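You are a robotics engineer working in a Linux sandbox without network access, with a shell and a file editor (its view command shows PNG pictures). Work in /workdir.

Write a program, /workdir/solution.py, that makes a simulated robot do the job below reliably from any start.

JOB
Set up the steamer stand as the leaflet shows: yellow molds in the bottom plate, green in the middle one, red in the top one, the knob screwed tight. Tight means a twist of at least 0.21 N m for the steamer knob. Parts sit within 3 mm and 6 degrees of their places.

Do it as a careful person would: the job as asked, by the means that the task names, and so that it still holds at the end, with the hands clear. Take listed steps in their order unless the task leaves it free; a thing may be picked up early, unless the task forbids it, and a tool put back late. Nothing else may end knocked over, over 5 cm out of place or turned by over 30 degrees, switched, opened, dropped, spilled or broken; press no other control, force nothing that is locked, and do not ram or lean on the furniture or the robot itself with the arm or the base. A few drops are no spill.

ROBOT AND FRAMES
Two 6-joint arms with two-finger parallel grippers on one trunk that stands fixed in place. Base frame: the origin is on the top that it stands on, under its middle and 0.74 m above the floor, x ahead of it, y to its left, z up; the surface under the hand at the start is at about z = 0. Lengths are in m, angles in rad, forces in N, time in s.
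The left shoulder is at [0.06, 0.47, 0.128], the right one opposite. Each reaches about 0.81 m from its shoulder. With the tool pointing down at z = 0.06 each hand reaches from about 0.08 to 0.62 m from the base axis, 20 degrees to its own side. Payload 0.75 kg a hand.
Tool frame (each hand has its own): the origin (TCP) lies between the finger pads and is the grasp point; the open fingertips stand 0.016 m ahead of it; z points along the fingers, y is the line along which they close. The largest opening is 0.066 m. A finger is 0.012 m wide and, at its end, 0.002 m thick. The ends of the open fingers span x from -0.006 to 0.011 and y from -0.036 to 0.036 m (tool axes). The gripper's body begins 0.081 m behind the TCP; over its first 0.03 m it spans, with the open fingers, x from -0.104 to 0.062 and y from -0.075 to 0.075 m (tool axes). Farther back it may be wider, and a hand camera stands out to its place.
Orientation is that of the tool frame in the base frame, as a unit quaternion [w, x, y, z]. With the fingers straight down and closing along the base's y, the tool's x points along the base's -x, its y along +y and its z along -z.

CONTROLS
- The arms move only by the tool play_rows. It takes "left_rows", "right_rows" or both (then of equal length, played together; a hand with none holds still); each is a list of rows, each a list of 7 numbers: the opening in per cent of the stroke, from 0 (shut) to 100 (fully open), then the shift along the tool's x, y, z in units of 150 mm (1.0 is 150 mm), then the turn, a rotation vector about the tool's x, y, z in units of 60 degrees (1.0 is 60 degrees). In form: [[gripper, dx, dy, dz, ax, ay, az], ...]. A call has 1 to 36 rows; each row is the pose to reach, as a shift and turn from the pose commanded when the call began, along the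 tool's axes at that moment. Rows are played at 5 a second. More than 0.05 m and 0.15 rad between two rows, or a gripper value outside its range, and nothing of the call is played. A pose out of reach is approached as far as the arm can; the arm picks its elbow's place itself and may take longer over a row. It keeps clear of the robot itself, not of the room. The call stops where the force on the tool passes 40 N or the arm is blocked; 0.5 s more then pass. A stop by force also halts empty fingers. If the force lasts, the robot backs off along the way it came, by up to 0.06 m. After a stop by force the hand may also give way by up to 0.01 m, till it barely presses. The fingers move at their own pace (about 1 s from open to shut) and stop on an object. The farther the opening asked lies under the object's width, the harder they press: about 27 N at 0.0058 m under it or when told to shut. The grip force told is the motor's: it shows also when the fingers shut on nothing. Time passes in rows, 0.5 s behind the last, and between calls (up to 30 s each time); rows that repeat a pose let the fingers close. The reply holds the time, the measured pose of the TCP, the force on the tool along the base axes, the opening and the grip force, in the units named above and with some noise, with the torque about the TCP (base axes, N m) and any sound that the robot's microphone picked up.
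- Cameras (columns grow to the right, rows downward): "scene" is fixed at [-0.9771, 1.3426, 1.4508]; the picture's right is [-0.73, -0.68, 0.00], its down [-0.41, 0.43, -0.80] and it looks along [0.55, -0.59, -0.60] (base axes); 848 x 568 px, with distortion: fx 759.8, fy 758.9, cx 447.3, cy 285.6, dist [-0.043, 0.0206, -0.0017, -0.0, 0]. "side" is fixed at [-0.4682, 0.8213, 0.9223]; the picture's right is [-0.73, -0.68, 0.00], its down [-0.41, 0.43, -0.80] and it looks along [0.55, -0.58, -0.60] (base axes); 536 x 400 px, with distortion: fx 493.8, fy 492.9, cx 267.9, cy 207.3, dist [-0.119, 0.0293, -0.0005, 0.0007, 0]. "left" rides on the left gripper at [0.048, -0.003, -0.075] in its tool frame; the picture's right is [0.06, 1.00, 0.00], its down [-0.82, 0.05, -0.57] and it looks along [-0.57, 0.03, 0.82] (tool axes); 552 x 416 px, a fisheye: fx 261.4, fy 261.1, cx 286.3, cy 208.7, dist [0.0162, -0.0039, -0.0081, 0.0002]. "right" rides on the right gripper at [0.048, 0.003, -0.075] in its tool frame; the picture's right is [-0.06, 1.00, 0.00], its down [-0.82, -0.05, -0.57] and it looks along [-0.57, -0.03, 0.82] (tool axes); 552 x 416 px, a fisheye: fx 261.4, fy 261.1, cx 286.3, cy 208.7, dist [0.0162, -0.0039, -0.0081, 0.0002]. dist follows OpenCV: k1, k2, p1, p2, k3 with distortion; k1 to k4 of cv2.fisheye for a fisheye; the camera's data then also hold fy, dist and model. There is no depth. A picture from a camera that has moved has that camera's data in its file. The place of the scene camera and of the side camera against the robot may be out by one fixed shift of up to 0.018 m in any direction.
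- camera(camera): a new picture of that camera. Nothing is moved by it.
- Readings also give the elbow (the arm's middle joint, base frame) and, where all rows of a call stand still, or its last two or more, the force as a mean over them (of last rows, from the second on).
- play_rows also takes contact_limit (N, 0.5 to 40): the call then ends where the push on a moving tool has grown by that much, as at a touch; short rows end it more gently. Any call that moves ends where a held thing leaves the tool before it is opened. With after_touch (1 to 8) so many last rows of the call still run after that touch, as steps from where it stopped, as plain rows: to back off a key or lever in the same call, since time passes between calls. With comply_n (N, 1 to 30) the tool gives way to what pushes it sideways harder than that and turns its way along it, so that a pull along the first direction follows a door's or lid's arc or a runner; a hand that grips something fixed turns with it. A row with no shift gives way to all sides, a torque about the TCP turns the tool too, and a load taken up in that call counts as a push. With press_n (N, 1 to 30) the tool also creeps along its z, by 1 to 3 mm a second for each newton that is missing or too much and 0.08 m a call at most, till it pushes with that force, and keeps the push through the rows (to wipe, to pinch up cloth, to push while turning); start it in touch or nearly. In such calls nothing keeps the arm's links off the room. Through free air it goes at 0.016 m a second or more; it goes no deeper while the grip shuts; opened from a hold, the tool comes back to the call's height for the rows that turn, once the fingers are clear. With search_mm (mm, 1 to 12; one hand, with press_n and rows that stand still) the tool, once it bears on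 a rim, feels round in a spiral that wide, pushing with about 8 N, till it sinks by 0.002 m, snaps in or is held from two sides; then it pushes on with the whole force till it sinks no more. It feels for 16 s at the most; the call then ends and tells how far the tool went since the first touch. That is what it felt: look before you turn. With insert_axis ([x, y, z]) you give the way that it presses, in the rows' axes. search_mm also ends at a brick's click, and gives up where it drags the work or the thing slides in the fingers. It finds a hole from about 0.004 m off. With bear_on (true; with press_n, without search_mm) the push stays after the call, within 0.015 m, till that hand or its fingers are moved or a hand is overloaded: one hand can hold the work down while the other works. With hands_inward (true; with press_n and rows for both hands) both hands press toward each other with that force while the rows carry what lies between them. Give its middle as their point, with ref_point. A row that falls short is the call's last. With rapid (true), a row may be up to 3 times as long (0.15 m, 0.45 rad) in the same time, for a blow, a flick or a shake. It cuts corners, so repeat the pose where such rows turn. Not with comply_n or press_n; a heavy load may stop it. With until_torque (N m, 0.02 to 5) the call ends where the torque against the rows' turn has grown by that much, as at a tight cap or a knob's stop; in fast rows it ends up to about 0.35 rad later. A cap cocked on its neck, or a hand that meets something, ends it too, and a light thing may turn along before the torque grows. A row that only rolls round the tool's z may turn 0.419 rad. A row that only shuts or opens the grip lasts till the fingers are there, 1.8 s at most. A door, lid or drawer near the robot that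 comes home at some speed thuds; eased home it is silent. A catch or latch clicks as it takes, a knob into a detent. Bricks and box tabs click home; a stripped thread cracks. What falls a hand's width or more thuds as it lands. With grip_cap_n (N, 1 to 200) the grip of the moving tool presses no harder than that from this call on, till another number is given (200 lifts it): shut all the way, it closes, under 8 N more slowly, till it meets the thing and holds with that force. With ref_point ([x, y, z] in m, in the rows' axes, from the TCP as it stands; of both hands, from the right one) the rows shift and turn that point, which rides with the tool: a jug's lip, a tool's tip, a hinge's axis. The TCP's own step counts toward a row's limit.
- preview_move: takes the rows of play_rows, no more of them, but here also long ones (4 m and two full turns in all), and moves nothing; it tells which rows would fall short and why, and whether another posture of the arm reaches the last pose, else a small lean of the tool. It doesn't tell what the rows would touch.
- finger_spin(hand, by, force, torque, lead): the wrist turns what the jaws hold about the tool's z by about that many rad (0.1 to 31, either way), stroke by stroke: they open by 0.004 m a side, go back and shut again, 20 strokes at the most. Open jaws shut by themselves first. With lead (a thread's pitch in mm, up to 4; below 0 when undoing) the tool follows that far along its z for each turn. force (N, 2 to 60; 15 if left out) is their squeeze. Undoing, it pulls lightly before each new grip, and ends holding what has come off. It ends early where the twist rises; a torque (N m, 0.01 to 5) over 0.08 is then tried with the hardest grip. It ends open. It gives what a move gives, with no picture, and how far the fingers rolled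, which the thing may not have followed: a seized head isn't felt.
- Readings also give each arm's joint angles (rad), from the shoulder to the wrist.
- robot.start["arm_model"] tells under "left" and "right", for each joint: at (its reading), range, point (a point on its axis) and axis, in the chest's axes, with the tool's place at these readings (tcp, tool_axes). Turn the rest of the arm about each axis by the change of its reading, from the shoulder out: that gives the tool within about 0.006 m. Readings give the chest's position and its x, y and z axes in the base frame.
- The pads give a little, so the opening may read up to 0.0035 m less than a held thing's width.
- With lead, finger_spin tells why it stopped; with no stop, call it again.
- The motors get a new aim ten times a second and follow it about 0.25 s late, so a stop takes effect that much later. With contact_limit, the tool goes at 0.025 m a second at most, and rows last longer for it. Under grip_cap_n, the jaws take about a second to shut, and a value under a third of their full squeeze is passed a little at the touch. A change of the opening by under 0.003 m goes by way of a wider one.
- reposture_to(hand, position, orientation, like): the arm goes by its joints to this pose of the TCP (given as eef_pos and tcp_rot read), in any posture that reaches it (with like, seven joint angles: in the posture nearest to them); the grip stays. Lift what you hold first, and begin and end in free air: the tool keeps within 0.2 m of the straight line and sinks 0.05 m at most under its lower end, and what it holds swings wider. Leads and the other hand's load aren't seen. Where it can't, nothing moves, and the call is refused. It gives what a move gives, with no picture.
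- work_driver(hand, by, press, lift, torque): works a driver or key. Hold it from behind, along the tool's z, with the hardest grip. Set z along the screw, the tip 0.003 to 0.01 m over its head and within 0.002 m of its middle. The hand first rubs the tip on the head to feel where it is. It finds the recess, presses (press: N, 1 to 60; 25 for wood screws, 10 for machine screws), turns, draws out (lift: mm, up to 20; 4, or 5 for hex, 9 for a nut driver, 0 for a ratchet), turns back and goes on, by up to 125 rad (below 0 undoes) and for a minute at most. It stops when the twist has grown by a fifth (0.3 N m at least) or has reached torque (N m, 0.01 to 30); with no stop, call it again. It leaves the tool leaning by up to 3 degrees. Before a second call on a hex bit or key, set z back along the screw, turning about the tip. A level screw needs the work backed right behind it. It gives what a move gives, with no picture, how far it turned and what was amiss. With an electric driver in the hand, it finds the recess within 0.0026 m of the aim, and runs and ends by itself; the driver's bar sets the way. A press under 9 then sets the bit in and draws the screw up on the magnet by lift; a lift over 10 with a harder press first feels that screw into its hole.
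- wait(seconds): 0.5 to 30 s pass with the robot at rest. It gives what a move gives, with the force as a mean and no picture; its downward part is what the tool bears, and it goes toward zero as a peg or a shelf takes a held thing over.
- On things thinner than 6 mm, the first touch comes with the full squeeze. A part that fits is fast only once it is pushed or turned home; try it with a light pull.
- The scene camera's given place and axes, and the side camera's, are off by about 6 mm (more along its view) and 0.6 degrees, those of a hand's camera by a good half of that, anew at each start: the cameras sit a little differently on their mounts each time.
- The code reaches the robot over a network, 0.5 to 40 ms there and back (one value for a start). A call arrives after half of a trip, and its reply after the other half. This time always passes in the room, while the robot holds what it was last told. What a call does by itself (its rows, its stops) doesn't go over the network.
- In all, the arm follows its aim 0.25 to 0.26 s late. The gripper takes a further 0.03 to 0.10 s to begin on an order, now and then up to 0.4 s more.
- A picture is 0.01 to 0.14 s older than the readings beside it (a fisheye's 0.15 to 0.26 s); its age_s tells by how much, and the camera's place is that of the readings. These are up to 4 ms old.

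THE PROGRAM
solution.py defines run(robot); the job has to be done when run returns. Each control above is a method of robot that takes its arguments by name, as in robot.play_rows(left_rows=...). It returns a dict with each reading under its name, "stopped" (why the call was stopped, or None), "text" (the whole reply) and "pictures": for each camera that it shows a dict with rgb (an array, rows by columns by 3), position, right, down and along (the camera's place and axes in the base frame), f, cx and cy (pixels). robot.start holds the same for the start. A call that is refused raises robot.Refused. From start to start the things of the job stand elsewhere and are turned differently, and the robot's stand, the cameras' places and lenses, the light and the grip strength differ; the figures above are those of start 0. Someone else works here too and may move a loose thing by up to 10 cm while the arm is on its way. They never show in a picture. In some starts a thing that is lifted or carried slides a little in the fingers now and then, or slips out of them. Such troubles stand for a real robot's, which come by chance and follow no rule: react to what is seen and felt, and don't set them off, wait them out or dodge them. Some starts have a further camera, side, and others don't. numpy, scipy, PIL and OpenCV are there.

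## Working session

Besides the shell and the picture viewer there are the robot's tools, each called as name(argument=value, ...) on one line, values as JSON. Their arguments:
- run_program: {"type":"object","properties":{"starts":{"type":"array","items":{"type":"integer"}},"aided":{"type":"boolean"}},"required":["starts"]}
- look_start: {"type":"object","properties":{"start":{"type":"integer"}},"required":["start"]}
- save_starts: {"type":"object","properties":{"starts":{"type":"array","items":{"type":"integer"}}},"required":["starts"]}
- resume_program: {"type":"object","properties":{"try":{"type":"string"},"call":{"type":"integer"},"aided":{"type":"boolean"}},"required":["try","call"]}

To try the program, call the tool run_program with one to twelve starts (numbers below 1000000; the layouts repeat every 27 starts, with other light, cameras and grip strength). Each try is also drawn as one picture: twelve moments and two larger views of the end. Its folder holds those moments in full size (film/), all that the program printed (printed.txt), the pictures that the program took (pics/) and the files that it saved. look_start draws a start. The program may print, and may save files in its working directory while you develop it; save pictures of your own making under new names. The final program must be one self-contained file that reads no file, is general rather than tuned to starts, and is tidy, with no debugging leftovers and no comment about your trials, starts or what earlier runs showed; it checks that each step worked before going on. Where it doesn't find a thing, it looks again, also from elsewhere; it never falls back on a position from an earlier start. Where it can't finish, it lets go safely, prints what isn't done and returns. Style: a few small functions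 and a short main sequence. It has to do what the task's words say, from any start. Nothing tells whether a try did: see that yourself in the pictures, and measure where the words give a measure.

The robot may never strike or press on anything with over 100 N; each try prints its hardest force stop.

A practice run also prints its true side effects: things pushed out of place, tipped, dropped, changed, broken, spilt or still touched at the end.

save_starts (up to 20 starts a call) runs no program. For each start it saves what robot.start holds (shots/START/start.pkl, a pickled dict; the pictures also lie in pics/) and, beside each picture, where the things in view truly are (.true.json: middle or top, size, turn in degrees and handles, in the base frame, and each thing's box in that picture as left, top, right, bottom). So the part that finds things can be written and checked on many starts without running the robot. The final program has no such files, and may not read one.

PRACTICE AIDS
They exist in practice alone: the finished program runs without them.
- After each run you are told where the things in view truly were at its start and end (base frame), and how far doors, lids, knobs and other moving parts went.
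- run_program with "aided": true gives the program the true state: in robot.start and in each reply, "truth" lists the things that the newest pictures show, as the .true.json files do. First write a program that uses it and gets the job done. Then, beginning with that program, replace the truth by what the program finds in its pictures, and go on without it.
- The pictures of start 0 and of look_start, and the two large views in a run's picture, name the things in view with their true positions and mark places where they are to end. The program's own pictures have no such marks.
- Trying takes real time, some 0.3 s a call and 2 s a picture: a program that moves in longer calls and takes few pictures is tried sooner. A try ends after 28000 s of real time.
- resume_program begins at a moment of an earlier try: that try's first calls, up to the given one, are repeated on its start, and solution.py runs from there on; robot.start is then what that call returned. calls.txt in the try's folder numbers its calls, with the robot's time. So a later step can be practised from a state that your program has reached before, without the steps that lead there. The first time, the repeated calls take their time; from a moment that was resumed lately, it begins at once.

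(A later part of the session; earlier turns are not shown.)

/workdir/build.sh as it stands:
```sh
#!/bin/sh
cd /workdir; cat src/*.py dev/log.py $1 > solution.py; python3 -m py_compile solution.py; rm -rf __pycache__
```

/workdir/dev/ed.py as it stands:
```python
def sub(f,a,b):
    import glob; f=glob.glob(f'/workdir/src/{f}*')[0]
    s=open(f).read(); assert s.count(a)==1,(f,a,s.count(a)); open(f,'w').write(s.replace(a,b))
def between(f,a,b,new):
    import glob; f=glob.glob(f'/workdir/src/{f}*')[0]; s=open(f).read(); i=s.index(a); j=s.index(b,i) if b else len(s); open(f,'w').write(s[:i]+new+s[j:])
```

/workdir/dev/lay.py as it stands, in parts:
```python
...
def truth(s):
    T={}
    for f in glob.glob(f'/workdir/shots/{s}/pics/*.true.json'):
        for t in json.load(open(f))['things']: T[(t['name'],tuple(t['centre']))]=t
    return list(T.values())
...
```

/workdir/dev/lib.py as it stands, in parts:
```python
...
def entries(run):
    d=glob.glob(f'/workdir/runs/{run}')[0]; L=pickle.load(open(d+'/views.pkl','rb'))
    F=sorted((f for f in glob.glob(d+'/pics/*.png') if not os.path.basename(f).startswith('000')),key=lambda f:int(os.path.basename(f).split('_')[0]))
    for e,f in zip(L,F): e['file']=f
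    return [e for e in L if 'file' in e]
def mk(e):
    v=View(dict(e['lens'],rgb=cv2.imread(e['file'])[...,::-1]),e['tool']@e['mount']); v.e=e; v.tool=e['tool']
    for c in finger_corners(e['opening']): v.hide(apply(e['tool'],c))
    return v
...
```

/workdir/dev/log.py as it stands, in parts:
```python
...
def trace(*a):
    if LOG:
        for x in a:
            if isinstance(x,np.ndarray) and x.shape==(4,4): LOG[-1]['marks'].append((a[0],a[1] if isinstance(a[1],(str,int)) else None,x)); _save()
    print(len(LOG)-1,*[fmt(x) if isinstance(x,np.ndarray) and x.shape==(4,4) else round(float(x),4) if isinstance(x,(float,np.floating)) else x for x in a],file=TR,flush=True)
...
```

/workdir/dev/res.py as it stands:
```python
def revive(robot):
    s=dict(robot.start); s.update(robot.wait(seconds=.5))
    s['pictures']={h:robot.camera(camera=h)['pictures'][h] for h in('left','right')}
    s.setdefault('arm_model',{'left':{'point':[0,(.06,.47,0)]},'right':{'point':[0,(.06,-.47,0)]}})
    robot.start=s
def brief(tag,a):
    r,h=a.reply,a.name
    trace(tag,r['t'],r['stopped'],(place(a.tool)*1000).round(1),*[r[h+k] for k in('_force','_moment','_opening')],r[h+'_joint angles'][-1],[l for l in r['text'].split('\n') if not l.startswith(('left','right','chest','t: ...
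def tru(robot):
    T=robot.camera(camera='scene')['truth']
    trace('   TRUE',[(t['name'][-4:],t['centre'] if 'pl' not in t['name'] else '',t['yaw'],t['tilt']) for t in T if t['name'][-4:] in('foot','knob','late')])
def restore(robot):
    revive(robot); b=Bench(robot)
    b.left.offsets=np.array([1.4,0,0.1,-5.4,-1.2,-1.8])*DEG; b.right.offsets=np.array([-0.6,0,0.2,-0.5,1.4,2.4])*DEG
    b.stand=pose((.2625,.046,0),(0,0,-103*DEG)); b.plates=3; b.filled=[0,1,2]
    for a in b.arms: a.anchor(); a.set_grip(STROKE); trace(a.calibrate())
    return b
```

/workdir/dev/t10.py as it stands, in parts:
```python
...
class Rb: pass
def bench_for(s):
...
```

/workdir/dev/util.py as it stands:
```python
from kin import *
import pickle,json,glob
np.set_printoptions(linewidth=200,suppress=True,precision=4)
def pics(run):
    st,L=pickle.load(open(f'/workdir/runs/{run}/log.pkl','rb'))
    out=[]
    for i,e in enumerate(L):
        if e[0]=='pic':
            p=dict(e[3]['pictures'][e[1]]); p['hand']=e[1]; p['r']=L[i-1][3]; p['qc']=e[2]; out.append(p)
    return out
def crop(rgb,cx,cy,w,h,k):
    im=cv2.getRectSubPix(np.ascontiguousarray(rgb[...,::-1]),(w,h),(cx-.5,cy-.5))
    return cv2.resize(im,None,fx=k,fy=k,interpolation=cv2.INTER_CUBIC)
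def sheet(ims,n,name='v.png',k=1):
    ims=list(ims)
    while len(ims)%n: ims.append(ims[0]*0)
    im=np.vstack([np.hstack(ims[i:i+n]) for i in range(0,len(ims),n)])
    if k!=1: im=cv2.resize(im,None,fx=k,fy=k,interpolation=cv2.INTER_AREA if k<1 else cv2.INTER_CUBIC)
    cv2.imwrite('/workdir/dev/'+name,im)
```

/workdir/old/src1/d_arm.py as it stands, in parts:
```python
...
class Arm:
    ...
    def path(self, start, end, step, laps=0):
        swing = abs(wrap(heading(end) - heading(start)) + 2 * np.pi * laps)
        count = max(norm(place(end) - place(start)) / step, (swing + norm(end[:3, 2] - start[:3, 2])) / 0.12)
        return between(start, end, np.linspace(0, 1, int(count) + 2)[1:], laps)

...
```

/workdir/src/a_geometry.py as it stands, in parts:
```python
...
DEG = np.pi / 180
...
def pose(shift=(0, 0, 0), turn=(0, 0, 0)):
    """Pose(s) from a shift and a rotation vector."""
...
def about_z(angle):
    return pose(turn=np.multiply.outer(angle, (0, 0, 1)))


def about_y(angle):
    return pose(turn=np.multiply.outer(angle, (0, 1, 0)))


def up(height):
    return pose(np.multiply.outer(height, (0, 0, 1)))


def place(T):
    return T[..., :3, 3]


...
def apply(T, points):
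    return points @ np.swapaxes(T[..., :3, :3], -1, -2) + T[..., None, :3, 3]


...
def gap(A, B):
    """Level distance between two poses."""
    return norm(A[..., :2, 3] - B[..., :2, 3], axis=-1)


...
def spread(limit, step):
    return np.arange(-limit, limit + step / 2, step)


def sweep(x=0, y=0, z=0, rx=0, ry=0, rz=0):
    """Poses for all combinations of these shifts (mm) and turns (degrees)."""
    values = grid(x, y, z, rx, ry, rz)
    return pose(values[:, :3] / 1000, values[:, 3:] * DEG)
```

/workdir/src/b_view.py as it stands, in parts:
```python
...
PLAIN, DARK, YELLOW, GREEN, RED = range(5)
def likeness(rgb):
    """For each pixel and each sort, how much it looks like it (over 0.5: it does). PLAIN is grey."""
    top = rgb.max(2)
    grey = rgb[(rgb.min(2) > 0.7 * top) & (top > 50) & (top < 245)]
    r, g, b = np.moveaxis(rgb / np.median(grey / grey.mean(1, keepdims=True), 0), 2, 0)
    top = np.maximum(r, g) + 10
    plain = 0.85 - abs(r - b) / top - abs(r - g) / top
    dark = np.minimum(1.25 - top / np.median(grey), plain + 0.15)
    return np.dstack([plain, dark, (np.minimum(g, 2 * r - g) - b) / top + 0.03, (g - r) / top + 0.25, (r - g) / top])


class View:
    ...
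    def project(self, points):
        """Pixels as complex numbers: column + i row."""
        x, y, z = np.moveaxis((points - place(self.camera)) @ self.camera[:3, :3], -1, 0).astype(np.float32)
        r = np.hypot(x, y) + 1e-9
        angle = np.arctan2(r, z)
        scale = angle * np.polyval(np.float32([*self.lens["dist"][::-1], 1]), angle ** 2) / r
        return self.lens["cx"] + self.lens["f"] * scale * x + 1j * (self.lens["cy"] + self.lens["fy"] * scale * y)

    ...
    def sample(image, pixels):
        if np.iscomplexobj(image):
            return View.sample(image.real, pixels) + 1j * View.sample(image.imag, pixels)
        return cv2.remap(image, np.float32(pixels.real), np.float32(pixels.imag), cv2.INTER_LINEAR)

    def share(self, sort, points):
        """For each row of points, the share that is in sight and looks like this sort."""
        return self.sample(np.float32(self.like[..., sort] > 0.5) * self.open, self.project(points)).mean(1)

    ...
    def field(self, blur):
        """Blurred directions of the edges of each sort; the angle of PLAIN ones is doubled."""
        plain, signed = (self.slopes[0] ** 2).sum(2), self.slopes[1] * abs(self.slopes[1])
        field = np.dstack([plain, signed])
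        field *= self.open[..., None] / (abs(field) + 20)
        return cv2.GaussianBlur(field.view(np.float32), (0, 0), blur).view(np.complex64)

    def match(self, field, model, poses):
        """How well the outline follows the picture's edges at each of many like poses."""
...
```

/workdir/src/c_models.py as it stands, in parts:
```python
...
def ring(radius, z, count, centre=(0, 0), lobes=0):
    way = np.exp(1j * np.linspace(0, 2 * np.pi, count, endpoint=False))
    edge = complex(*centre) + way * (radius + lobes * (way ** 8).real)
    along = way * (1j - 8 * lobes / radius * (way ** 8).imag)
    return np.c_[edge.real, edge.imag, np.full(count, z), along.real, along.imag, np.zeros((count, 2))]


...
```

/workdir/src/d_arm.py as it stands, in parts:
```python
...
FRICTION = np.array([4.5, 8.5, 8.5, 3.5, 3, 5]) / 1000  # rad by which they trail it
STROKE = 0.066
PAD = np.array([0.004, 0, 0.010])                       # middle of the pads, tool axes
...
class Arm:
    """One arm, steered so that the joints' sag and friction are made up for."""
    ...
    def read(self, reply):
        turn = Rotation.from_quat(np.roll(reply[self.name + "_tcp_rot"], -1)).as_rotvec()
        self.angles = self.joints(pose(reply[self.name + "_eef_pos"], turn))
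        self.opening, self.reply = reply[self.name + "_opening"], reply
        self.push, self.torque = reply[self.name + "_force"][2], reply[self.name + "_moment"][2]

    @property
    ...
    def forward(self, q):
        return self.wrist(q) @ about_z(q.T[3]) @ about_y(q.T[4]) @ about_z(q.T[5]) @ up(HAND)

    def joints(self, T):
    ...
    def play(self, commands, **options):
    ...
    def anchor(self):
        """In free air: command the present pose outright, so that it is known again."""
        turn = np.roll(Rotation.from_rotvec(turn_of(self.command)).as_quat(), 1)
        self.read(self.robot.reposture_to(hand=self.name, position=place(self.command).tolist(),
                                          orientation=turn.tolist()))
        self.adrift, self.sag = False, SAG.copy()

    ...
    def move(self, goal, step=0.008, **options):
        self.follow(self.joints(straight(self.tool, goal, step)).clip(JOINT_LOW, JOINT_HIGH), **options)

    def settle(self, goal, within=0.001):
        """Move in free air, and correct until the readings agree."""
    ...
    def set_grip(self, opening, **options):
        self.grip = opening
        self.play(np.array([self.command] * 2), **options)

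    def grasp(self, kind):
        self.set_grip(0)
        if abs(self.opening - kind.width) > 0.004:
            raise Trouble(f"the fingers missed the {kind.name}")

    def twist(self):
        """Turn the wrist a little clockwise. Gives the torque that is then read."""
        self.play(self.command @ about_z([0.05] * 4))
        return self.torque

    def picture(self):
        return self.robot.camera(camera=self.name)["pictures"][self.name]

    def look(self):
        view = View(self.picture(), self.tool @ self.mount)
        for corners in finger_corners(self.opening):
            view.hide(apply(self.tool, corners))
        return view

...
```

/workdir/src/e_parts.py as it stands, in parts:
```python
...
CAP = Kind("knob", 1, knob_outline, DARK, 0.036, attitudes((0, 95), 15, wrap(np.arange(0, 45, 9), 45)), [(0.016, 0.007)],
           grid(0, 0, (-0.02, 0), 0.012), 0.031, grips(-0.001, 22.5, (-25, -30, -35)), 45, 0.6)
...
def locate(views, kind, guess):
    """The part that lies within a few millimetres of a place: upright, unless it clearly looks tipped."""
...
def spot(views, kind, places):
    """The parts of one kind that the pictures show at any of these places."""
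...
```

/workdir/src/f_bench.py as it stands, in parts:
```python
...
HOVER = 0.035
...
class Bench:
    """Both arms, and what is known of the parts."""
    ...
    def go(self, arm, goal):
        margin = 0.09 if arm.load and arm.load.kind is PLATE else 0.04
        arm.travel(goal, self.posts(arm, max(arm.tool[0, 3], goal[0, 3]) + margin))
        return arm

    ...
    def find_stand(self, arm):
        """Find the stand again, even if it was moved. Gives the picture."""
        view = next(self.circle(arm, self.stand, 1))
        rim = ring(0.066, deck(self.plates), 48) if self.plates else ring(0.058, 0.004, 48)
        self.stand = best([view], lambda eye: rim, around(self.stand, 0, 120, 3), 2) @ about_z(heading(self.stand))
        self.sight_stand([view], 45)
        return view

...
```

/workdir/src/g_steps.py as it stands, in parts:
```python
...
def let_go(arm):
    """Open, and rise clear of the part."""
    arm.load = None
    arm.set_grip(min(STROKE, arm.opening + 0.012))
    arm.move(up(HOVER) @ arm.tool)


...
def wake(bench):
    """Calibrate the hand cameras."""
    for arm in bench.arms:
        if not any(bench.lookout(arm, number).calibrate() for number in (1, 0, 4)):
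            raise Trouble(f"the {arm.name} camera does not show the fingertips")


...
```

```bash
cd /workdir && grep offsets runs/018_start5/trace.txt; for s in 0 2 3 5 7 14 31 37; do python3 -c "
import pickle,numpy as np
P=pickle.load(open('runs/018_start$s/plays.pkl','rb')); print($s,[np.percentile([p['reply'][h+'_grip_force'] for p in P],97).round() for h in('left','right')],end='; ')"; done
cat > /tmp/e.py <<'EOF'
import sys; sys.path.insert(0,'/workdir/dev')
from ed import *
between('d_','    def twist','    def picture','''    def bear_down(self, force):
        """Have the soft joints press straight down with about this force."""
        levers = np.diff(self.forward(self.angles + 1e-4 * np.tri(7, 6, -1))[:, 2, 3]) / 1e-4
        self.play(self.forward(self.joints(self.command) - np.outer(np.linspace(0, force, 6), levers / STIFFNESS)))

    def twist(self):
        """Turn the wrist a little clockwise. Gives the torque that is then read."""
        self.play(self.command @ about_z([0.05] * 3))
        return self.reply[self.name + "_moment"][2]

''')
sub('d_','''        self.push, self.torque = reply[self.name + "_force"][2], reply[self.name + "_moment"][2]
''','')
sub('d_','STROKE = 0.066','STIFFNESS = 250                                         # N m a rad, of shoulder and elbow\nSTROKE = 0.066')
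EOF
python3 /tmp/e.py
cat >> dev/res.py <<'EOF'
def restore(robot,off,stand,plates=3,filled=(0,1,2)):
    revive(robot); b=Bench(robot)
    b.left.offsets,b.right.offsets=np.reshape(np.array(off.split(),float),(2,6))*DEG
    b.stand=pose((*stand[:2],0),(0,0,stand[2]*DEG)); b.plates=plates; b.filled=list(filled)
    for a in b.arms: a.move(up(.02)@a.tool); a.anchor(); a.set_grip(STROKE)
    wake(b)
    return b
EOF
cat > dev/exp9.py <<EOF
def _run(robot):
    bench=restore(robot,"$(grep offsets runs/018_start5/trace.txt | sed 's/[^[]*\[//; s/\].*//')",(.295,.043,-113)); arm=bench.left
    bench.find_stand(arm)
    for off,deep,press in ((.003,.007,12),(.003,.002,20)):
        def over(T): return arm.forward(np.r_[arm.joints(pose(place(T)) @ up(deep) @ about_y(np.pi))[:5], -1.5])@pose((-off,0,0))
        knob=bench.stand@up(.193)
        bench.go(arm, up(HOVER) @ over(knob)).move(over(knob))
        knob=locate([arm.look()],CAP,knob).pose; bench.stand[:2,3]=knob[:2,3]
        arm.settle(over(knob),0.0007); arm.grasp(CAP); brief('grip',arm); arm.bear_down(press); brief('press',arm); tru(robot)
        for k in range(12):
            arm.twist();arm.twist(); brief('step',arm); tru(robot)
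        arm.look()
        if press<15:
            arm.play(arm.command@about_z(-np.linspace(0,.8,12))); brief('undo',arm); tru(robot)
        let_go(arm)
EOF
./build.sh "dev/res.py dev/exp9.py"
```

```text
16 offsets [-1.7  1.  -1.3  3.7  0.8  0.8  0.5  0.4 -0.3 -1.4  0.6 -5.5] [0.2999 0.0831] [7, 7] [0.48 1.31 2.35]
0 [np.float64(27.0), np.float64(27.0)]; 2 [np.float64(33.0), np.float64(33.0)]; 3 [np.float64(33.0), np.float64(33.0)]; 5 [np.float64(22.0), np.float64(22.0)]; 7 [np.float64(33.0), np.float64(33.0)]; 14 [np.float64(26.0), np.float64(26.0)]; 31 [np.float64(32.0), np.float64(32.0)]; 37 [np.float64(24.0), np.float64(24.0)]; 
```

resume_program(try="018_start5", call=632, aided=true)

```text
start 5: the program ran to its end; ended at 1420 s after 123 calls; force stops 0; side effects: none; picture: runs/019_start5/film.png
truly, at the start (base frame, m): steamer foot middle [0.303, 0.082, 0.091], turned 51.0 degrees; steamer plate middle [0.276, 0.444, 0.033], turned -90.0 degrees; batter mold middle [0.248, -0.098, 0.024], turned -90.0 degrees; batter mold middle [0.319, -0.232, 0.024], turned -90.0 degrees; batter mold middle [0.441, -0.16, 0.018], turned -81.0 degrees; steamer plate middle [0.276, 0.296, 0.033], turned -90.0 degrees; batter mold middle [0.194, -0.158, 0.018], turned 21.0 degrees; batter mold middle [0.318, -0.098, 0.024], turned -90.0 degrees; batter mold middle [0.405, -0.229, 0.024], turned 109.0 degrees; steamer plate middle [0.406, 0.37, 0.033], turned -30.0 degrees; batter mold middle [0.249, -0.232, 0.024], turned -90.0 degrees; batter mold middle [0.318, -0.165, 0.024], turned -90.0 degrees; batter mold middle [0.388, -0.098, 0.024], turned -90.0 degrees; steamer knob middle [0.319, -0.303, 0.028], turned -90.0 degrees;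 steamer mold board middle [0.319, -0.198, 0.005], turned -90.0 degrees; steamer plate board middle [0.34, 0.37, 0.005], turned -90.0 degrees
truly, at the end (base frame, m): steamer foot middle [0.294, 0.046, 0.091], turned 13.0 degrees; steamer plate middle [0.294, 0.046, 0.142], turned -58.0 degrees; batter mold middle [0.293, 0.087, 0.032], turned 114.0 degrees; batter mold middle [0.329, 0.027, 0.032], turned -40.0 degrees; batter mold middle [0.26, 0.026, 0.032], turned -102.0 degrees; steamer plate middle [0.294, 0.046, 0.052], turned -58.0 degrees; batter mold middle [0.33, 0.027, 0.077], turned -71.0 degrees; batter mold middle [0.293, 0.086, 0.077], turned 116.0 degrees; batter mold middle [0.26, 0.026, 0.077], turned 175.0 degrees; steamer plate middle [0.294, 0.046, 0.097], turned -178.0 degrees; batter mold middle [0.26, 0.026, 0.122], turned 179.0 degrees; batter mold middle [0.33, 0.026, 0.122], turned 12.0 degrees; batter mold middle [0.294, 0.085, 0.122], turned -119.0 degrees; steamer knob middle [0.294, 0.046, 0.182], turned -178.0 degrees; steamer mold board middle [0.319, -0.198, 0.005], turned -90.0 degrees; steamer stand leaflet middle [0.622, 0.076, 0.133], turned -90.0 degrees
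```

```bash
cd /workdir; sed "s/('late', '', [^)]*), //g; s/'//g; s/\.0,/,/g; s/(knob, \[[^]]*\]/(/; s/ None//" runs/019_start5/trace.txt | tr -s ' ' | cut -c1-190
```

```text
2 stand 3 [295.6 41.9 -1.1] t[-0. 0.] h-137.2 [0, 1, 2] 0.51
3 grip 1336.1 [297. 41.9 198.3] [2.1, -2.1, 0.0] [0.07, 0.07, -0.12] 0.0316 1.51 []
3 press 1337.9 [297.2 41.7 198. ] [-0.8, -0.6, 1.1] [-0.1, -0.16, 0.06] 0.0316 1.51 []
3 TRUE [(foot, [0.297, 0.04, 0.091], 23, 0), (, -147, 0)]
3 step 1340.3 [297.2 41.5 198. ] [1.5, -2.8, 6.9] [0.29, 0.03, 0.34] 0.0316 1.426 []
3 TRUE [(foot, [0.297, 0.04, 0.091], 23, 0), (, -151, 0)]
3 step 1342.6 [297. 42.1 197.9] [1.1, -2.9, 6.7] [0.15, -0.03, 0.41] 0.0316 1.323 []
3 TRUE [(foot, [0.296, 0.041, 0.091], 21, 0), (, -157, 0)]
3 step 1344.9 [297. 42.2 197.9] [-1.8, 1.5, 3.7] [0.01, -0.14, 0.38] 0.0316 1.227 []
3 TRUE [(foot, [0.296, 0.042, 0.091], 18, 0), (, -162, 0)]
3 step 1347.3 [297.4 42.4 197.5] [-0.9, -1.6, 6.1] [0.2, -0.06, 0.42] 0.0316 1.127 []
3 TRUE [(foot, [0.297, 0.042, 0.091], 15, 0), (, -166, 0)]
3 step 1349.6 [297.3 42.2 197.3] [2, -4.3, 7.9] [0.18, -0.01, 0.42] 0.0316 1.026 []
3 TRUE [(foot, [0.297, 0.042, 0.091], 13, 0), (, -169, 0)]
3 step 1352.2 [297.1 42.4 197.2] [-2.7, 3, 2.5] [-0.29, -0.02, 0.34] 0.0316 0.929 []
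3 TRUE [(foot, [0.296, 0.043, 0.091], 10, 0), (, -172, 0)]
3 step 1354.5 [297. 42.5 197.2] [-2.9, 1.8, 2.0] [-0.06, 0.03, 0.34] 0.0313 0.827 []
3 TRUE [(foot, [0.296, 0.043, 0.091], 9, 0), (, -174, 0)]
3 step 1356.8 [296.7 43.2 196.6] [-4.9, 6, 0.6] [-0.23, -0.01, 0.38] 0.0313 0.728 []
3 TRUE [(foot, [0.296, 0.044, 0.091], 7, 0), (, -176, 0)]
3 step 1359.2 [297.4 42.8 196.5] [-1.2, 0.5, 5.2] [0, -0.09, 0.42] 0.0313 0.628 []
3 TRUE [(foot, [0.296, 0.044, 0.091], 4, 0), (, -179, 0)]
3 step 1361.5 [297.5 42.8 196.5] [-0.4, -0.6, 5.1] [0.07, 0.01, 0.39] 0.0313 0.529 []
3 TRUE [(foot, [0.297, 0.045, 0.091], 0, 0), (, 176, 0)]
3 step 1363.8 [297.5 42.9 196.4] [-3.4, 2.8, 0.5] [-0.07, 0.06, 0.38] 0.0313 0.433 []
3 TRUE [(foot, [0.297, 0.045, 0.091], -5, 0), (, 170, 0)]
3 step 1366.2 [297.7 42.9 196.4] [-2.3, 1.2, 3.0] [0.07, -0.21, 0.38] 0.0313 0.328 []
3 TRUE [(foot, [0.297, 0.045, 0.091], -10, 0), (, 165, 0)]
4 undo 1369.4 [296.3 42.5 196. ] [0.9, -0.4, 5.3] [0.09, -0.03, -0.49] 0.0313 1.093 []
4 TRUE [(foot, [0.295, 0.043, 0.091], 28, 0), (, -156, 0)]
5 grip 1387.0 [295.1 43.7 195.6] [-0.8, 2.2, -0.9] [-0.01, -0.14, 0.01] 0.0313 1.506 []
5 press 1388.7 [295.2 43.8 195.4] [-1.4, 3, 12.7] [-0.14, -0.15, 0.08] 0.0313 1.506 []
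5 TRUE [(foot, [0.295, 0.043, 0.091], 28, 0), (, -156, 0)]
5 step 1391.0 [295.1 43.5 194.4] [1.5, -1.5, 17.7] [0.2, 0.02, 0.43] 0.0313 1.422 []
5 TRUE [(foot, [0.295, 0.043, 0.091], 28, 0), (, -156, 0)]
5 step 1393.4 [295.2 43.3 193.1] [-1.8, 1.7, 12.2] [-0.1, -0.02, 0.42] 0.0316 1.323 []
5 TRUE [(foot, [0.295, 0.043, 0.091], 28, 0), (, -157, 0)]
5 step 1395.7 [295.4 43.1 192.2] [-0.3, 0.4, 12.7] [0.08, -0.1, 0.34] 0.0316 1.218 []
5 TRUE [(foot, [0.295, 0.043, 0.091], 28, 0), (, -158, 0)]
5 step 1398.1 [295.3 42.8 190.6] [2.2, -4, 13.7] [0.19, -0.03, 0.37] 0.0299 1.121 []
5 TRUE [(foot, [0.295, 0.043, 0.091], 28, 0), (, -158, 0)]
5 step 1400.4 [295.4 42.5 189.7] [3.5, -5.6, 14.7] [0.12, 0.06, 0.39] 0.0292 1.019 []
5 TRUE [(foot, [0.295, 0.043, 0.091], 28, 0), (, -159, 0)]
5 step 1402.8 [294.5 42.8 189.1] [1.6, -5.3, 14.7] [0.11, 0.03, 0.53] 0.0292 0.925 []
5 TRUE [(foot, [0.294, 0.044, 0.091], 26, 0), (, -161, 0)]
5 step 1405.1 [294.3 43.6 188.6] [-1.4, 1.9, 9.9] [-0.04, -0.01, 0.47] 0.0292 0.827 []
5 TRUE [(foot, [0.294, 0.044, 0.091], 24, 0), (, -164, 0)]
5 step 1407.4 [293.8 43.8 188.1] [-3.6, 3.3, 9.4] [0, -0.07, 0.53] 0.0292 0.724 []
5 TRUE [(foot, [0.293, 0.045, 0.091], 20, 0), (, -169, 0)]
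5 step 1409.9 [294.6 43.5 187.7] [2.3, -4, 14.7] [0.21, 0.02, 0.47] 0.0292 0.628 []
5 TRUE [(foot, [0.294, 0.045, 0.091], 18, 0), (, -171, 0)]
5 step 1412.2 [294.8 43.9 186.8] [1.2, -1.9, 13.6] [0.18, 0.03, 0.44] 0.0292 0.524 []
5 TRUE [(foot, [0.294, 0.045, 0.091], 16, 0), (, -175, 0)]
5 step 1414.5 [294.3 43.7 186.3] [0.9, -4.3, 12.7] [0.12, 0.04, 0.44] 0.0289 0.424 []
5 TRUE [(foot, [0.294, 0.046, 0.091], 15, 0), (, -176, 0)]
5 step 1416.9 [294.3 43.8 185.6] [0.7, -2.9, 11.0] [0.08, 0.1, 0.39] 0.0286 0.321 []
5 TRUE [(foot, [0.294, 0.046, 0.091], 13, 0), (, -178, 0)]
END foot r0 z91 t0 y13;
END plate r0 z52 t0 y62; r0 z97 t0 y62; r0 z142 t0 y62;
END mold r41 z32 t0; r40 z32 t0; r39 z32 t0; r41 z77 t0; r40 z77 t0; r39 z77 t0; r39 z122 t0; r41 z122 t0; r39 z122 t0;
END knob r0 z182 t0 y182;
6 cpu 7.1374
```

```bash
cd /workdir/dev && cat > t17.py <<'EOF'
from t10 import *
b=bench_for(9)
for s in (0,37,14,3):
    P=pickle.load(open(f'../runs/018_start{s}/plays.pkl','rb'))
    print(s,*[f"{p['view']}{p['load'][0]}:{round(np.degrees(np.arccos((g:=b.left.forward(p['c'])[:,2,:3])@g[0]-1e-9).max()))}" for p in P if p['load'] and 'travel' in p['tag']])
# dark likeness of the knob
import glob
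for d in sorted(glob.glob('../runs/018*')+glob.glob('../runs/010*')+glob.glob('../runs/015_start9')):
    E=entries(os.path.basename(d)); out=[]
    for e in E[1:24]:
        if e['hand']=='right' and e['truth'] and e['tool'][1,3]<-.25:
            K=[t for t in e['truth'] if t['name']=='steamer knob']
            if K and e['offsets'].any():
                v=mk(e); c=np.array(K[0]['centre'])+(0,0,.0175); px=v.project(c+ring(.007,0,12)[:,:3])[None]
                if v.sample(v.open,px).min(): out.append((v.sample(v.rgb,px)[0].mean(0).round(),v.sample(v.like[...,:2].copy(),px)[0].mean(0).round(2)))
    print(d[8:],*out)
EOF
python3 t17.py | sed 's/array//g; s/, dtype=float32//g'
```

```text
0 25p:11 26p:1 32y:20 38y:38 44y:10 52p:11 53p:1 61g:25 67g:2 77g:11 85p:29 86p:1
37 24f:1 28p:20 29p:1 35y:2 43y:30 49y:5 57p:6 58p:1 66g:26 74g:0 82g:8 90p:42 91p:1
14 25p:11 26p:1 32y:32 40y:49 48y:59 64p:14 65p:1 73g:21 79g:2 85g:18 93p:23 94p:1 100r:1 108r:2 116r:14 127k:8 128k:0
3 24f:1 28p:18 29p:1 35y:56 43y:1 49y:3 55y:25 63p:11 64p:1 70g:2 78g:2 86g:2 94p:18 95p:1 101r:2 109r:1 117r:15 127k:11 128k:0Traceback (most recent call last):
  File "/workdir/dev/t17.py", line 13, in <module>
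    if K and e['offsets'].any():
             ~^^^^^^^^^^^
KeyError: 'offsets'
```

```bash
cd /workdir/dev && cat > t18.py <<'EOF'
from lib import *
# dark likeness of the knob
for d in sorted(glob.glob('../runs/018*')+glob.glob('../runs/015_start9')):
    E=entries(os.path.basename(d)); out=[]
    for e in E[1:24]:
        if e['hand']=='right' and e['truth'] and e['tool'][1,3]<-.25:
            K=[t for t in e['truth'] if t['name']=='steamer knob']
            if K and e['offsets'].any():
                v=mk(e); c=np.array(K[0]['centre'])+(0,0,.0175); px=v.project(c+ring(.007,0,12)[:,:3])[None]
                if v.sample(v.open,px).min():
                    rgb=v.rgb; top=rgb.max(2); grey = rgb[(rgb.min(2) > 0.7 * top) & (top > 50) & (top < 245)]
                    P=locate([v],CAP,pose(c)@up(-.007))
                    print(d[8:],v.sample(v.rgb,px)[0].mean(0).round(),np.median(grey,0).round(),v.sample(v.like[...,:2].copy(),px)[0].mean(0).round(2),round(P.support,2),[(place(p.pose).round(3),round(p.support,2)) for p in spot([v],CAP,up(CAP.rest) @ sweep(range(40, 540, 4), spread(320, 4) + 1000 * v.camera[1, 3]))])
EOF
python3 t18.py | sed 's/array//g; s/np.float64//g'
```

```text
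015_start9 [48. 43. 35.] [129. 126. 117.] [0.65 0.72] 0.89 [(([ 0.309, -0.364,  0.039]), (0.9))]
015_start9 [100.  81.  54.] [136. 134. 124.] [0.4  0.33] 0.96 []
018_start0 [44. 41. 40.] [124. 123. 118.] [0.76 0.81] 1.0 [(([ 0.298, -0.309,  0.044]), (1.0))]
018_start0 [57. 52. 48.] [140. 138. 133.] [0.7  0.77] 0.87 [(([ 0.296, -0.311,  0.041]), (0.89))]
018_start14 [40. 35. 29.] [149. 144. 133.] [0.64 0.79] 0.94 []
018_start2 [42. 38. 33.] [166. 165. 157.] [0.65 0.8 ] 1.0 [(([ 0.342, -0.37 ,  0.034]), (0.99))]
018_start2 [102.  85.  61.] [158. 157. 148.] [0.45 0.45] 0.97 []
018_start3 [51. 45. 40.] [165. 159. 145.] [0.67 0.82] 0.89 [(([ 0.335, -0.361,  0.031]), (0.87))]
018_start3 [58. 53. 46.] [159. 153. 141.] [0.7 0.8] 0.9 []
018_start31 [44. 33. 29.] [152. 143. 135.] [0.43 0.58] 1.0 []
018_start37 [53. 41. 32.] [176. 159. 142.] [0.54 0.69] 0.89 [(([ 0.334, -0.349,  0.038]), (0.88))]
018_start37 [96. 72. 47.] [174. 158. 142.] [0.36 0.42] 0.93 []
018_start5 [58. 45. 41.] [177. 153. 142.] [0.66 0.81] 0.97 [(([ 0.317, -0.302,  0.04 ]), (0.96))]
018_start5 [58. 40. 32.] [169. 146. 135.] [0.42 0.57] 0.97 []
018_start7 [25. 21. 22.] [126. 124. 124.] [0.7  0.85] 0.94 [(([ 0.338, -0.417,  0.034]), (0.96))]
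018_start7 [66. 52. 39.] [124. 122. 123.] [0.44 0.5 ] 0.88 []
```

```bash
cd /workdir/dev && cat > t19.py <<'EOF'
from t10 import *
def cases():
    for d in sorted(glob.glob('../runs/01[0458]*')):
        for e in entries(os.path.basename(d))[2:24]:
            if e['hand']=='right' and e['truth'] and e['tool'][1,3]<-.25 and e['tool'][2,3]>.2:
                K=[t for t in e['truth'] if t['name']=='steamer knob']
                if K: yield d[8:],mk(e),np.array(K[0]['centre'])
    for s in range(40):
        r=Rb(); r.start=pickle.load(open(f'../shots/{s}/start.pkl','rb')); a=Arm(r,'right'); a.picture=lambda:r.start['pictures']['right']
        yield s,a.look(),np.array([t for t in truth(s) if t['name']=='steamer knob'][0]['centre'])
for n,v,c in cases():
    if not v.sample(v.open,v.project(c+ring(.024,0.01,12)[:,:3])[None]).min(): continue
    places=up(CAP.rest) @ sweep(range(40, 540, 4), spread(320, 4) + 1000 * v.camera[1, 3]); near=gap(places,pose(c))<.035
    disc, halo = [np.vstack([ring(k * .016, 0, 12)[:, :3] for k in sizes]) for sizes in ((0.5, 0.75, 0.95), [1.5])]
    d,h=v.share(DARK,apply(places,disc)),v.share(DARK,apply(places,halo)); m=v.match(v.field(2), lambda eye: ring(.016, 0.002, 48), places)
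    print(n,*[f'{s[near].max():.2f}/{s[~near].max():.2f}' for s in (d-h/2-.5,m-.3,d-h/2+m-.7)],end=' | ')
EOF
python3 t19.py; python3 - <<'EOF'
from ed import *
sub('b_','plain + 0.15','plain + 0.3')
EOF
echo; echo; python3 t19.py
```

```text
010_start10 0.22/0.33 0.33/0.35 0.63/0.24 | 010_start10 0.19/0.27 0.34/0.41 0.63/0.17 | 010_start14 0.12/0.41 0.37/0.36 0.58/0.26 | 010_start35 0.27/0.21 0.38/0.39 0.75/0.14 | 010_start35 0.27/0.25 0.37/0.40 0.71/0.16 | 010_start5 0.13/0.29 0.38/0.35 0.59/0.18 | 010_start5 0.19/0.28 0.29/0.32 0.58/0.09 | 010_start51 0.25/0.31 0.27/0.35 0.59/0.26 | 010_start51 0.25/0.37 0.32/0.36 0.66/0.14 | 010_start9 0.12/0.19 0.26/0.30 0.46/0.10 | 010_start9 0.14/0.35 0.34/0.27 0.56/0.27 | 010_start9 0.16/0.18 0.31/0.30 0.51/0.13 | 014_start0 0.22/0.27 0.29/0.31 0.61/0.16 | 014_start0 0.23/0.32 0.25/0.21 0.59/0.25 | 014_start3 0.24/0.27 0.25/0.36 0.58/0.13 | 014_start3 0.21/0.32 0.23/0.31 0.52/0.27 | 014_start31 0.04/0.42 0.42/0.36 0.52/0.48 | 014_start37 0.17/0.31 0.30/0.40 0.57/0.18 | 014_start37 0.13/0.33 0.21/0.34 0.44/0.25 | 014_start5 0.19/0.28 0.30/0.36 0.59/0.21 | 014_start5 0.12/0.33 0.31/0.31 0.51/0.22 | 014_start9 0.23/0.27 0.32/0.34 0.65/0.20 | 014_start9 0.16/0.32 0.31/0.23 0.54/0.23 | 015_start0 0.25/0.25 0.24/0.29 0.59/0.20 | 015_start0 0.23/0.29 0.26/0.19 0.57/0.23 | 015_start14 0.15/0.28 0.36/0.29 0.62/0.22 | 015_start31 0.04/0.40 0.37/0.34 0.47/0.40 | 015_start5 0.17/0.37 0.37/0.31 0.61/0.24 | 015_start5 0.13/0.30 0.32/0.30 0.53/0.20 | 015_start9 0.15/0.29 0.32/0.35 0.57/0.21 | 015_start9 0.19/0.30 0.29/0.24 0.58/0.25 | 018_start0 0.24/0.26 0.18/0.31 0.52/0.17 | 018_start0 0.27/0.26 0.22/0.21 0.54/0.24 | 018_start14 0.19/0.27 0.34/0.35 0.63/0.21 | 018_start2 0.24/0.25 0.32/0.37 0.63/0.12 | 018_start2 0.20/0.28 0.23/0.28 0.53/0.22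 | 018_start3 0.20/0.29 0.28/0.36 0.55/0.15 | 018_start3 0.19/0.29 0.22/0.34 0.49/0.26 | 018_start31 0.08/0.40 0.39/0.31 0.57/0.43 | 018_start37 0.14/0.29 0.23/0.42 0.45/0.17 | 018_start37 0.14/0.29 0.21/0.38 0.38/0.25 | 018_start5 0.17/0.27 0.34/0.31 0.60/0.21 | 018_start5 0.14/0.27 0.30/0.30 0.54/0.21 | 018_start7 0.18/0.32 0.30/0.32 0.57/0.29 | 018_start7 0.19/0.31 0.19/0.26 0.48/0.27 | 0 0.30/0.27 0.26/0.34 0.66/0.11 | 1 0.19/-0.14 0.23/0.38 0.52/0.09 | 2 0.30/-0.15 0.17/0.43 0.57/0.16 | 3 0.34/0.38 0.21/0.37 0.63/0.61 | 5 0.27/0.31 0.20/0.36 0.57/0.22 | 6 0.26/0.23 0.17/0.34 0.53/0.17 | 7 0.28/-0.24 0.25/0.24 0.57/-0.14 | 8 -0.03/0.29 0.28/0.33 0.26/0.22 | 9 0.14/0.13 0.29/0.31 0.53/0.06 | 10 0.25/-0.09 0.26/0.39 0.58/0.07 | 11 0.20/0.25 0.36/0.40 0.65/0.11 | 12 0.27/0.23 0.30/0.39 0.66/0.13 | 13 0.30/-0.03 0.24/0.36 0.61/0.05 | 14 0.30/0.21 0.14/0.32 0.51/0.08 | 15 0.23/0.28 0.34/0.42 0.63/0.27 | 16 0.15/0.30 0.34/0.34 0.56/0.17 | 17 0.18/0.41 0.08/0.31 0.30/0.67 | 18 0.27/0.10 0.20/0.36 0.56/0.08 | 19 0.29/0.11 0.15/0.26 0.52/0.04 | 20 0.12/0.31 0.37/0.41 0.57/0.28 | 21 0.23/0.20 0.22/0.33 0.52/0.17 | 22 0.27/-0.11 0.20/0.31 0.49/0.09 | 23 0.27/0.10 0.31/0.43 0.68/0.24 | 24 0.37/0.17 0.19/0.27 0.64/0.12 | 25 0.17/0.38 0.21/0.33 0.42/0.38 | 26 0.03/0.26 0.41/0.34 0.52/0.17 | 27 0.24/-0.18 0.17/0.41 0.47/0.16 | 28 0.22/0.30 0.23/0.26 0.55/0.29 | 29 0.40/0.19 0.13/0.35 0.58/0.11 | 30 0.25/0.32 0.31/0.40 0.65/0.27 | 32 0.32/-0.04 0.08/0.31 0.46/0.01 | 33 0.33/0.39 0.13/0.30 0.53/0.35 | 34 0.07/0.18 0.32/0.38 0.44/0.10 | 35 0.28/0.25 0.32/0.39 0.70/0.14 | 36 0.34/0.24 0.30/0.43 0.67/0.14 | 37 0.22/0.36 0.22/0.39 0.53/0.35 | 38 0.39/-0.28 0.22/0.41 0.70/0.04 | 39 0.24/0.25 0.38/0.41 0.71/0.19 | 

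010_start10 0.33/0.31 0.33/0.35 0.76/0.23 | 010_start10 0.27/0.21 0.34/0.41 0.67/0.15 | 010_start14 0.23/0.41 0.37/0.36 0.70/0.35 | 010_start35 0.36/0.25 0.38/0.39 0.84/0.27 | 010_start35 0.32/0.25 0.37/0.40 0.78/0.17 | 010_start5 0.22/0.29 0.38/0.35 0.70/0.18 | 010_start5 0.29/0.25 0.29/0.32 0.68/0.24 | 010_start51 0.33/0.31 0.27/0.35 0.64/0.26 | 010_start51 0.33/0.24 0.32/0.36 0.75/0.22 | 010_start9 0.16/0.24 0.26/0.30 0.49/0.18 | 010_start9 0.24/0.27 0.34/0.27 0.66/0.16 | 010_start9 0.22/0.25 0.31/0.30 0.58/0.18 | 014_start0 0.31/0.27 0.29/0.31 0.70/0.16 | 014_start0 0.30/0.32 0.25/0.21 0.62/0.25 | 014_start3 0.30/0.21 0.25/0.36 0.64/0.12 | 014_start3 0.28/0.32 0.23/0.31 0.58/0.27 | 014_start31 0.20/0.41 0.42/0.36 0.67/0.49 | 014_start37 0.23/0.31 0.30/0.40 0.58/0.26 | 014_start37 0.21/0.33 0.21/0.34 0.51/0.21 | 014_start5 0.29/0.26 0.30/0.36 0.69/0.21 | 014_start5 0.29/0.33 0.31/0.31 0.70/0.22 | 014_start9 0.25/0.23 0.32/0.34 0.67/0.16 | 014_start9 0.25/0.28 0.31/0.23 0.59/0.23 | 015_start0 0.30/0.30 0.24/0.29 0.62/0.20 | 015_start0 0.35/0.29 0.26/0.19 0.67/0.23 | 015_start14 0.26/0.28 0.36/0.29 0.72/0.25 | 015_start31 0.16/0.42 0.37/0.34 0.63/0.43 | 015_start5 0.25/0.37 0.37/0.31 0.72/0.24 | 015_start5 0.24/0.31 0.32/0.30 0.64/0.20 | 015_start9 0.23/0.24 0.32/0.35 0.64/0.15 | 015_start9 0.26/0.28 0.29/0.24 0.65/0.25 | 018_start0 0.28/0.30 0.18/0.31 0.57/0.17 | 018_start0 0.34/0.27 0.22/0.21 0.62/0.24 | 018_start14 0.23/0.27 0.34/0.35 0.66/0.20 | 018_start2 0.29/0.21 0.32/0.37 0.72/0.17 | 018_start2 0.30/0.28 0.23/0.28 0.63/0.21 | 018_start3 0.30/0.23 0.28/0.36 0.66/0.13 | 018_start3 0.21/0.29 0.22/0.34 0.52/0.26 | 018_start31 0.16/0.44 0.39/0.31 0.65/0.45 | 018_start37 0.20/0.29 0.23/0.42 0.50/0.30 | 018_start37 0.24/0.28 0.21/0.38 0.54/0.21 | 018_start5 0.29/0.26 0.34/0.31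 0.70/0.21 | 018_start5 0.29/0.29 0.30/0.30 0.70/0.20 | 018_start7 0.25/0.25 0.30/0.32 0.64/0.23 | 018_start7 0.29/0.28 0.19/0.26 0.58/0.23 | 0 0.34/0.29 0.26/0.34 0.70/0.15 | 1 0.29/-0.01 0.23/0.38 0.61/0.30 | 2 0.33/-0.04 0.17/0.43 0.60/0.28 | 3 0.37/0.42 0.21/0.37 0.67/0.65 | 5 0.34/0.31 0.20/0.36 0.64/0.22 | 6 0.33/0.23 0.17/0.34 0.58/0.30 | 7 0.30/-0.19 0.25/0.24 0.64/-0.06 | 8 0.10/0.29 0.28/0.33 0.47/0.22 | 9 0.23/0.32 0.29/0.31 0.60/0.27 | 10 0.34/-0.08 0.26/0.39 0.68/0.22 | 11 0.28/0.25 0.36/0.40 0.74/0.26 | 12 0.35/0.23 0.30/0.39 0.75/0.23 | 13 0.35/-0.03 0.24/0.36 0.69/0.08 | 14 0.37/0.21 0.14/0.32 0.57/0.23 | 15 0.33/0.23 0.34/0.42 0.72/0.47 | 16 0.21/0.24 0.34/0.34 0.61/0.15 | 17 0.20/0.44 0.08/0.31 0.33/0.69 | 18 0.33/0.20 0.20/0.36 0.62/0.20 | 19 0.33/0.11 0.15/0.26 0.58/0.04 | 20 0.23/0.31 0.37/0.41 0.70/0.41 | 21 0.31/0.20 0.22/0.33 0.56/0.20 | 22 0.30/0.14 0.20/0.31 0.56/0.27 | 23 0.37/0.16 0.31/0.43 0.77/0.29 | 24 0.43/0.17 0.19/0.27 0.68/0.12 | 25 0.22/0.38 0.21/0.33 0.50/0.38 | 26 0.14/0.26 0.41/0.34 0.66/0.15 | 27 0.29/0.06 0.17/0.41 0.48/0.31 | 28 0.29/0.30 0.23/0.26 0.61/0.29 | 29 0.44/0.19 0.13/0.35 0.64/0.25 | 30 0.31/0.32 0.31/0.40 0.71/0.27 | 32 0.37/-0.05 0.08/0.31 0.54/0.16 | 33 0.40/0.39 0.13/0.30 0.63/0.37 | 34 0.15/0.28 0.32/0.38 0.55/0.23 | 35 0.35/0.25 0.32/0.39 0.78/0.28 | 36 0.37/0.24 0.30/0.43 0.73/0.31 | 37 0.33/0.36 0.22/0.39 0.65/0.35 | 38 0.48/-0.15 0.22/0.41 0.80/0.17 | 39 0.30/0.25 0.38/0.41 0.76/0.33 | 
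```

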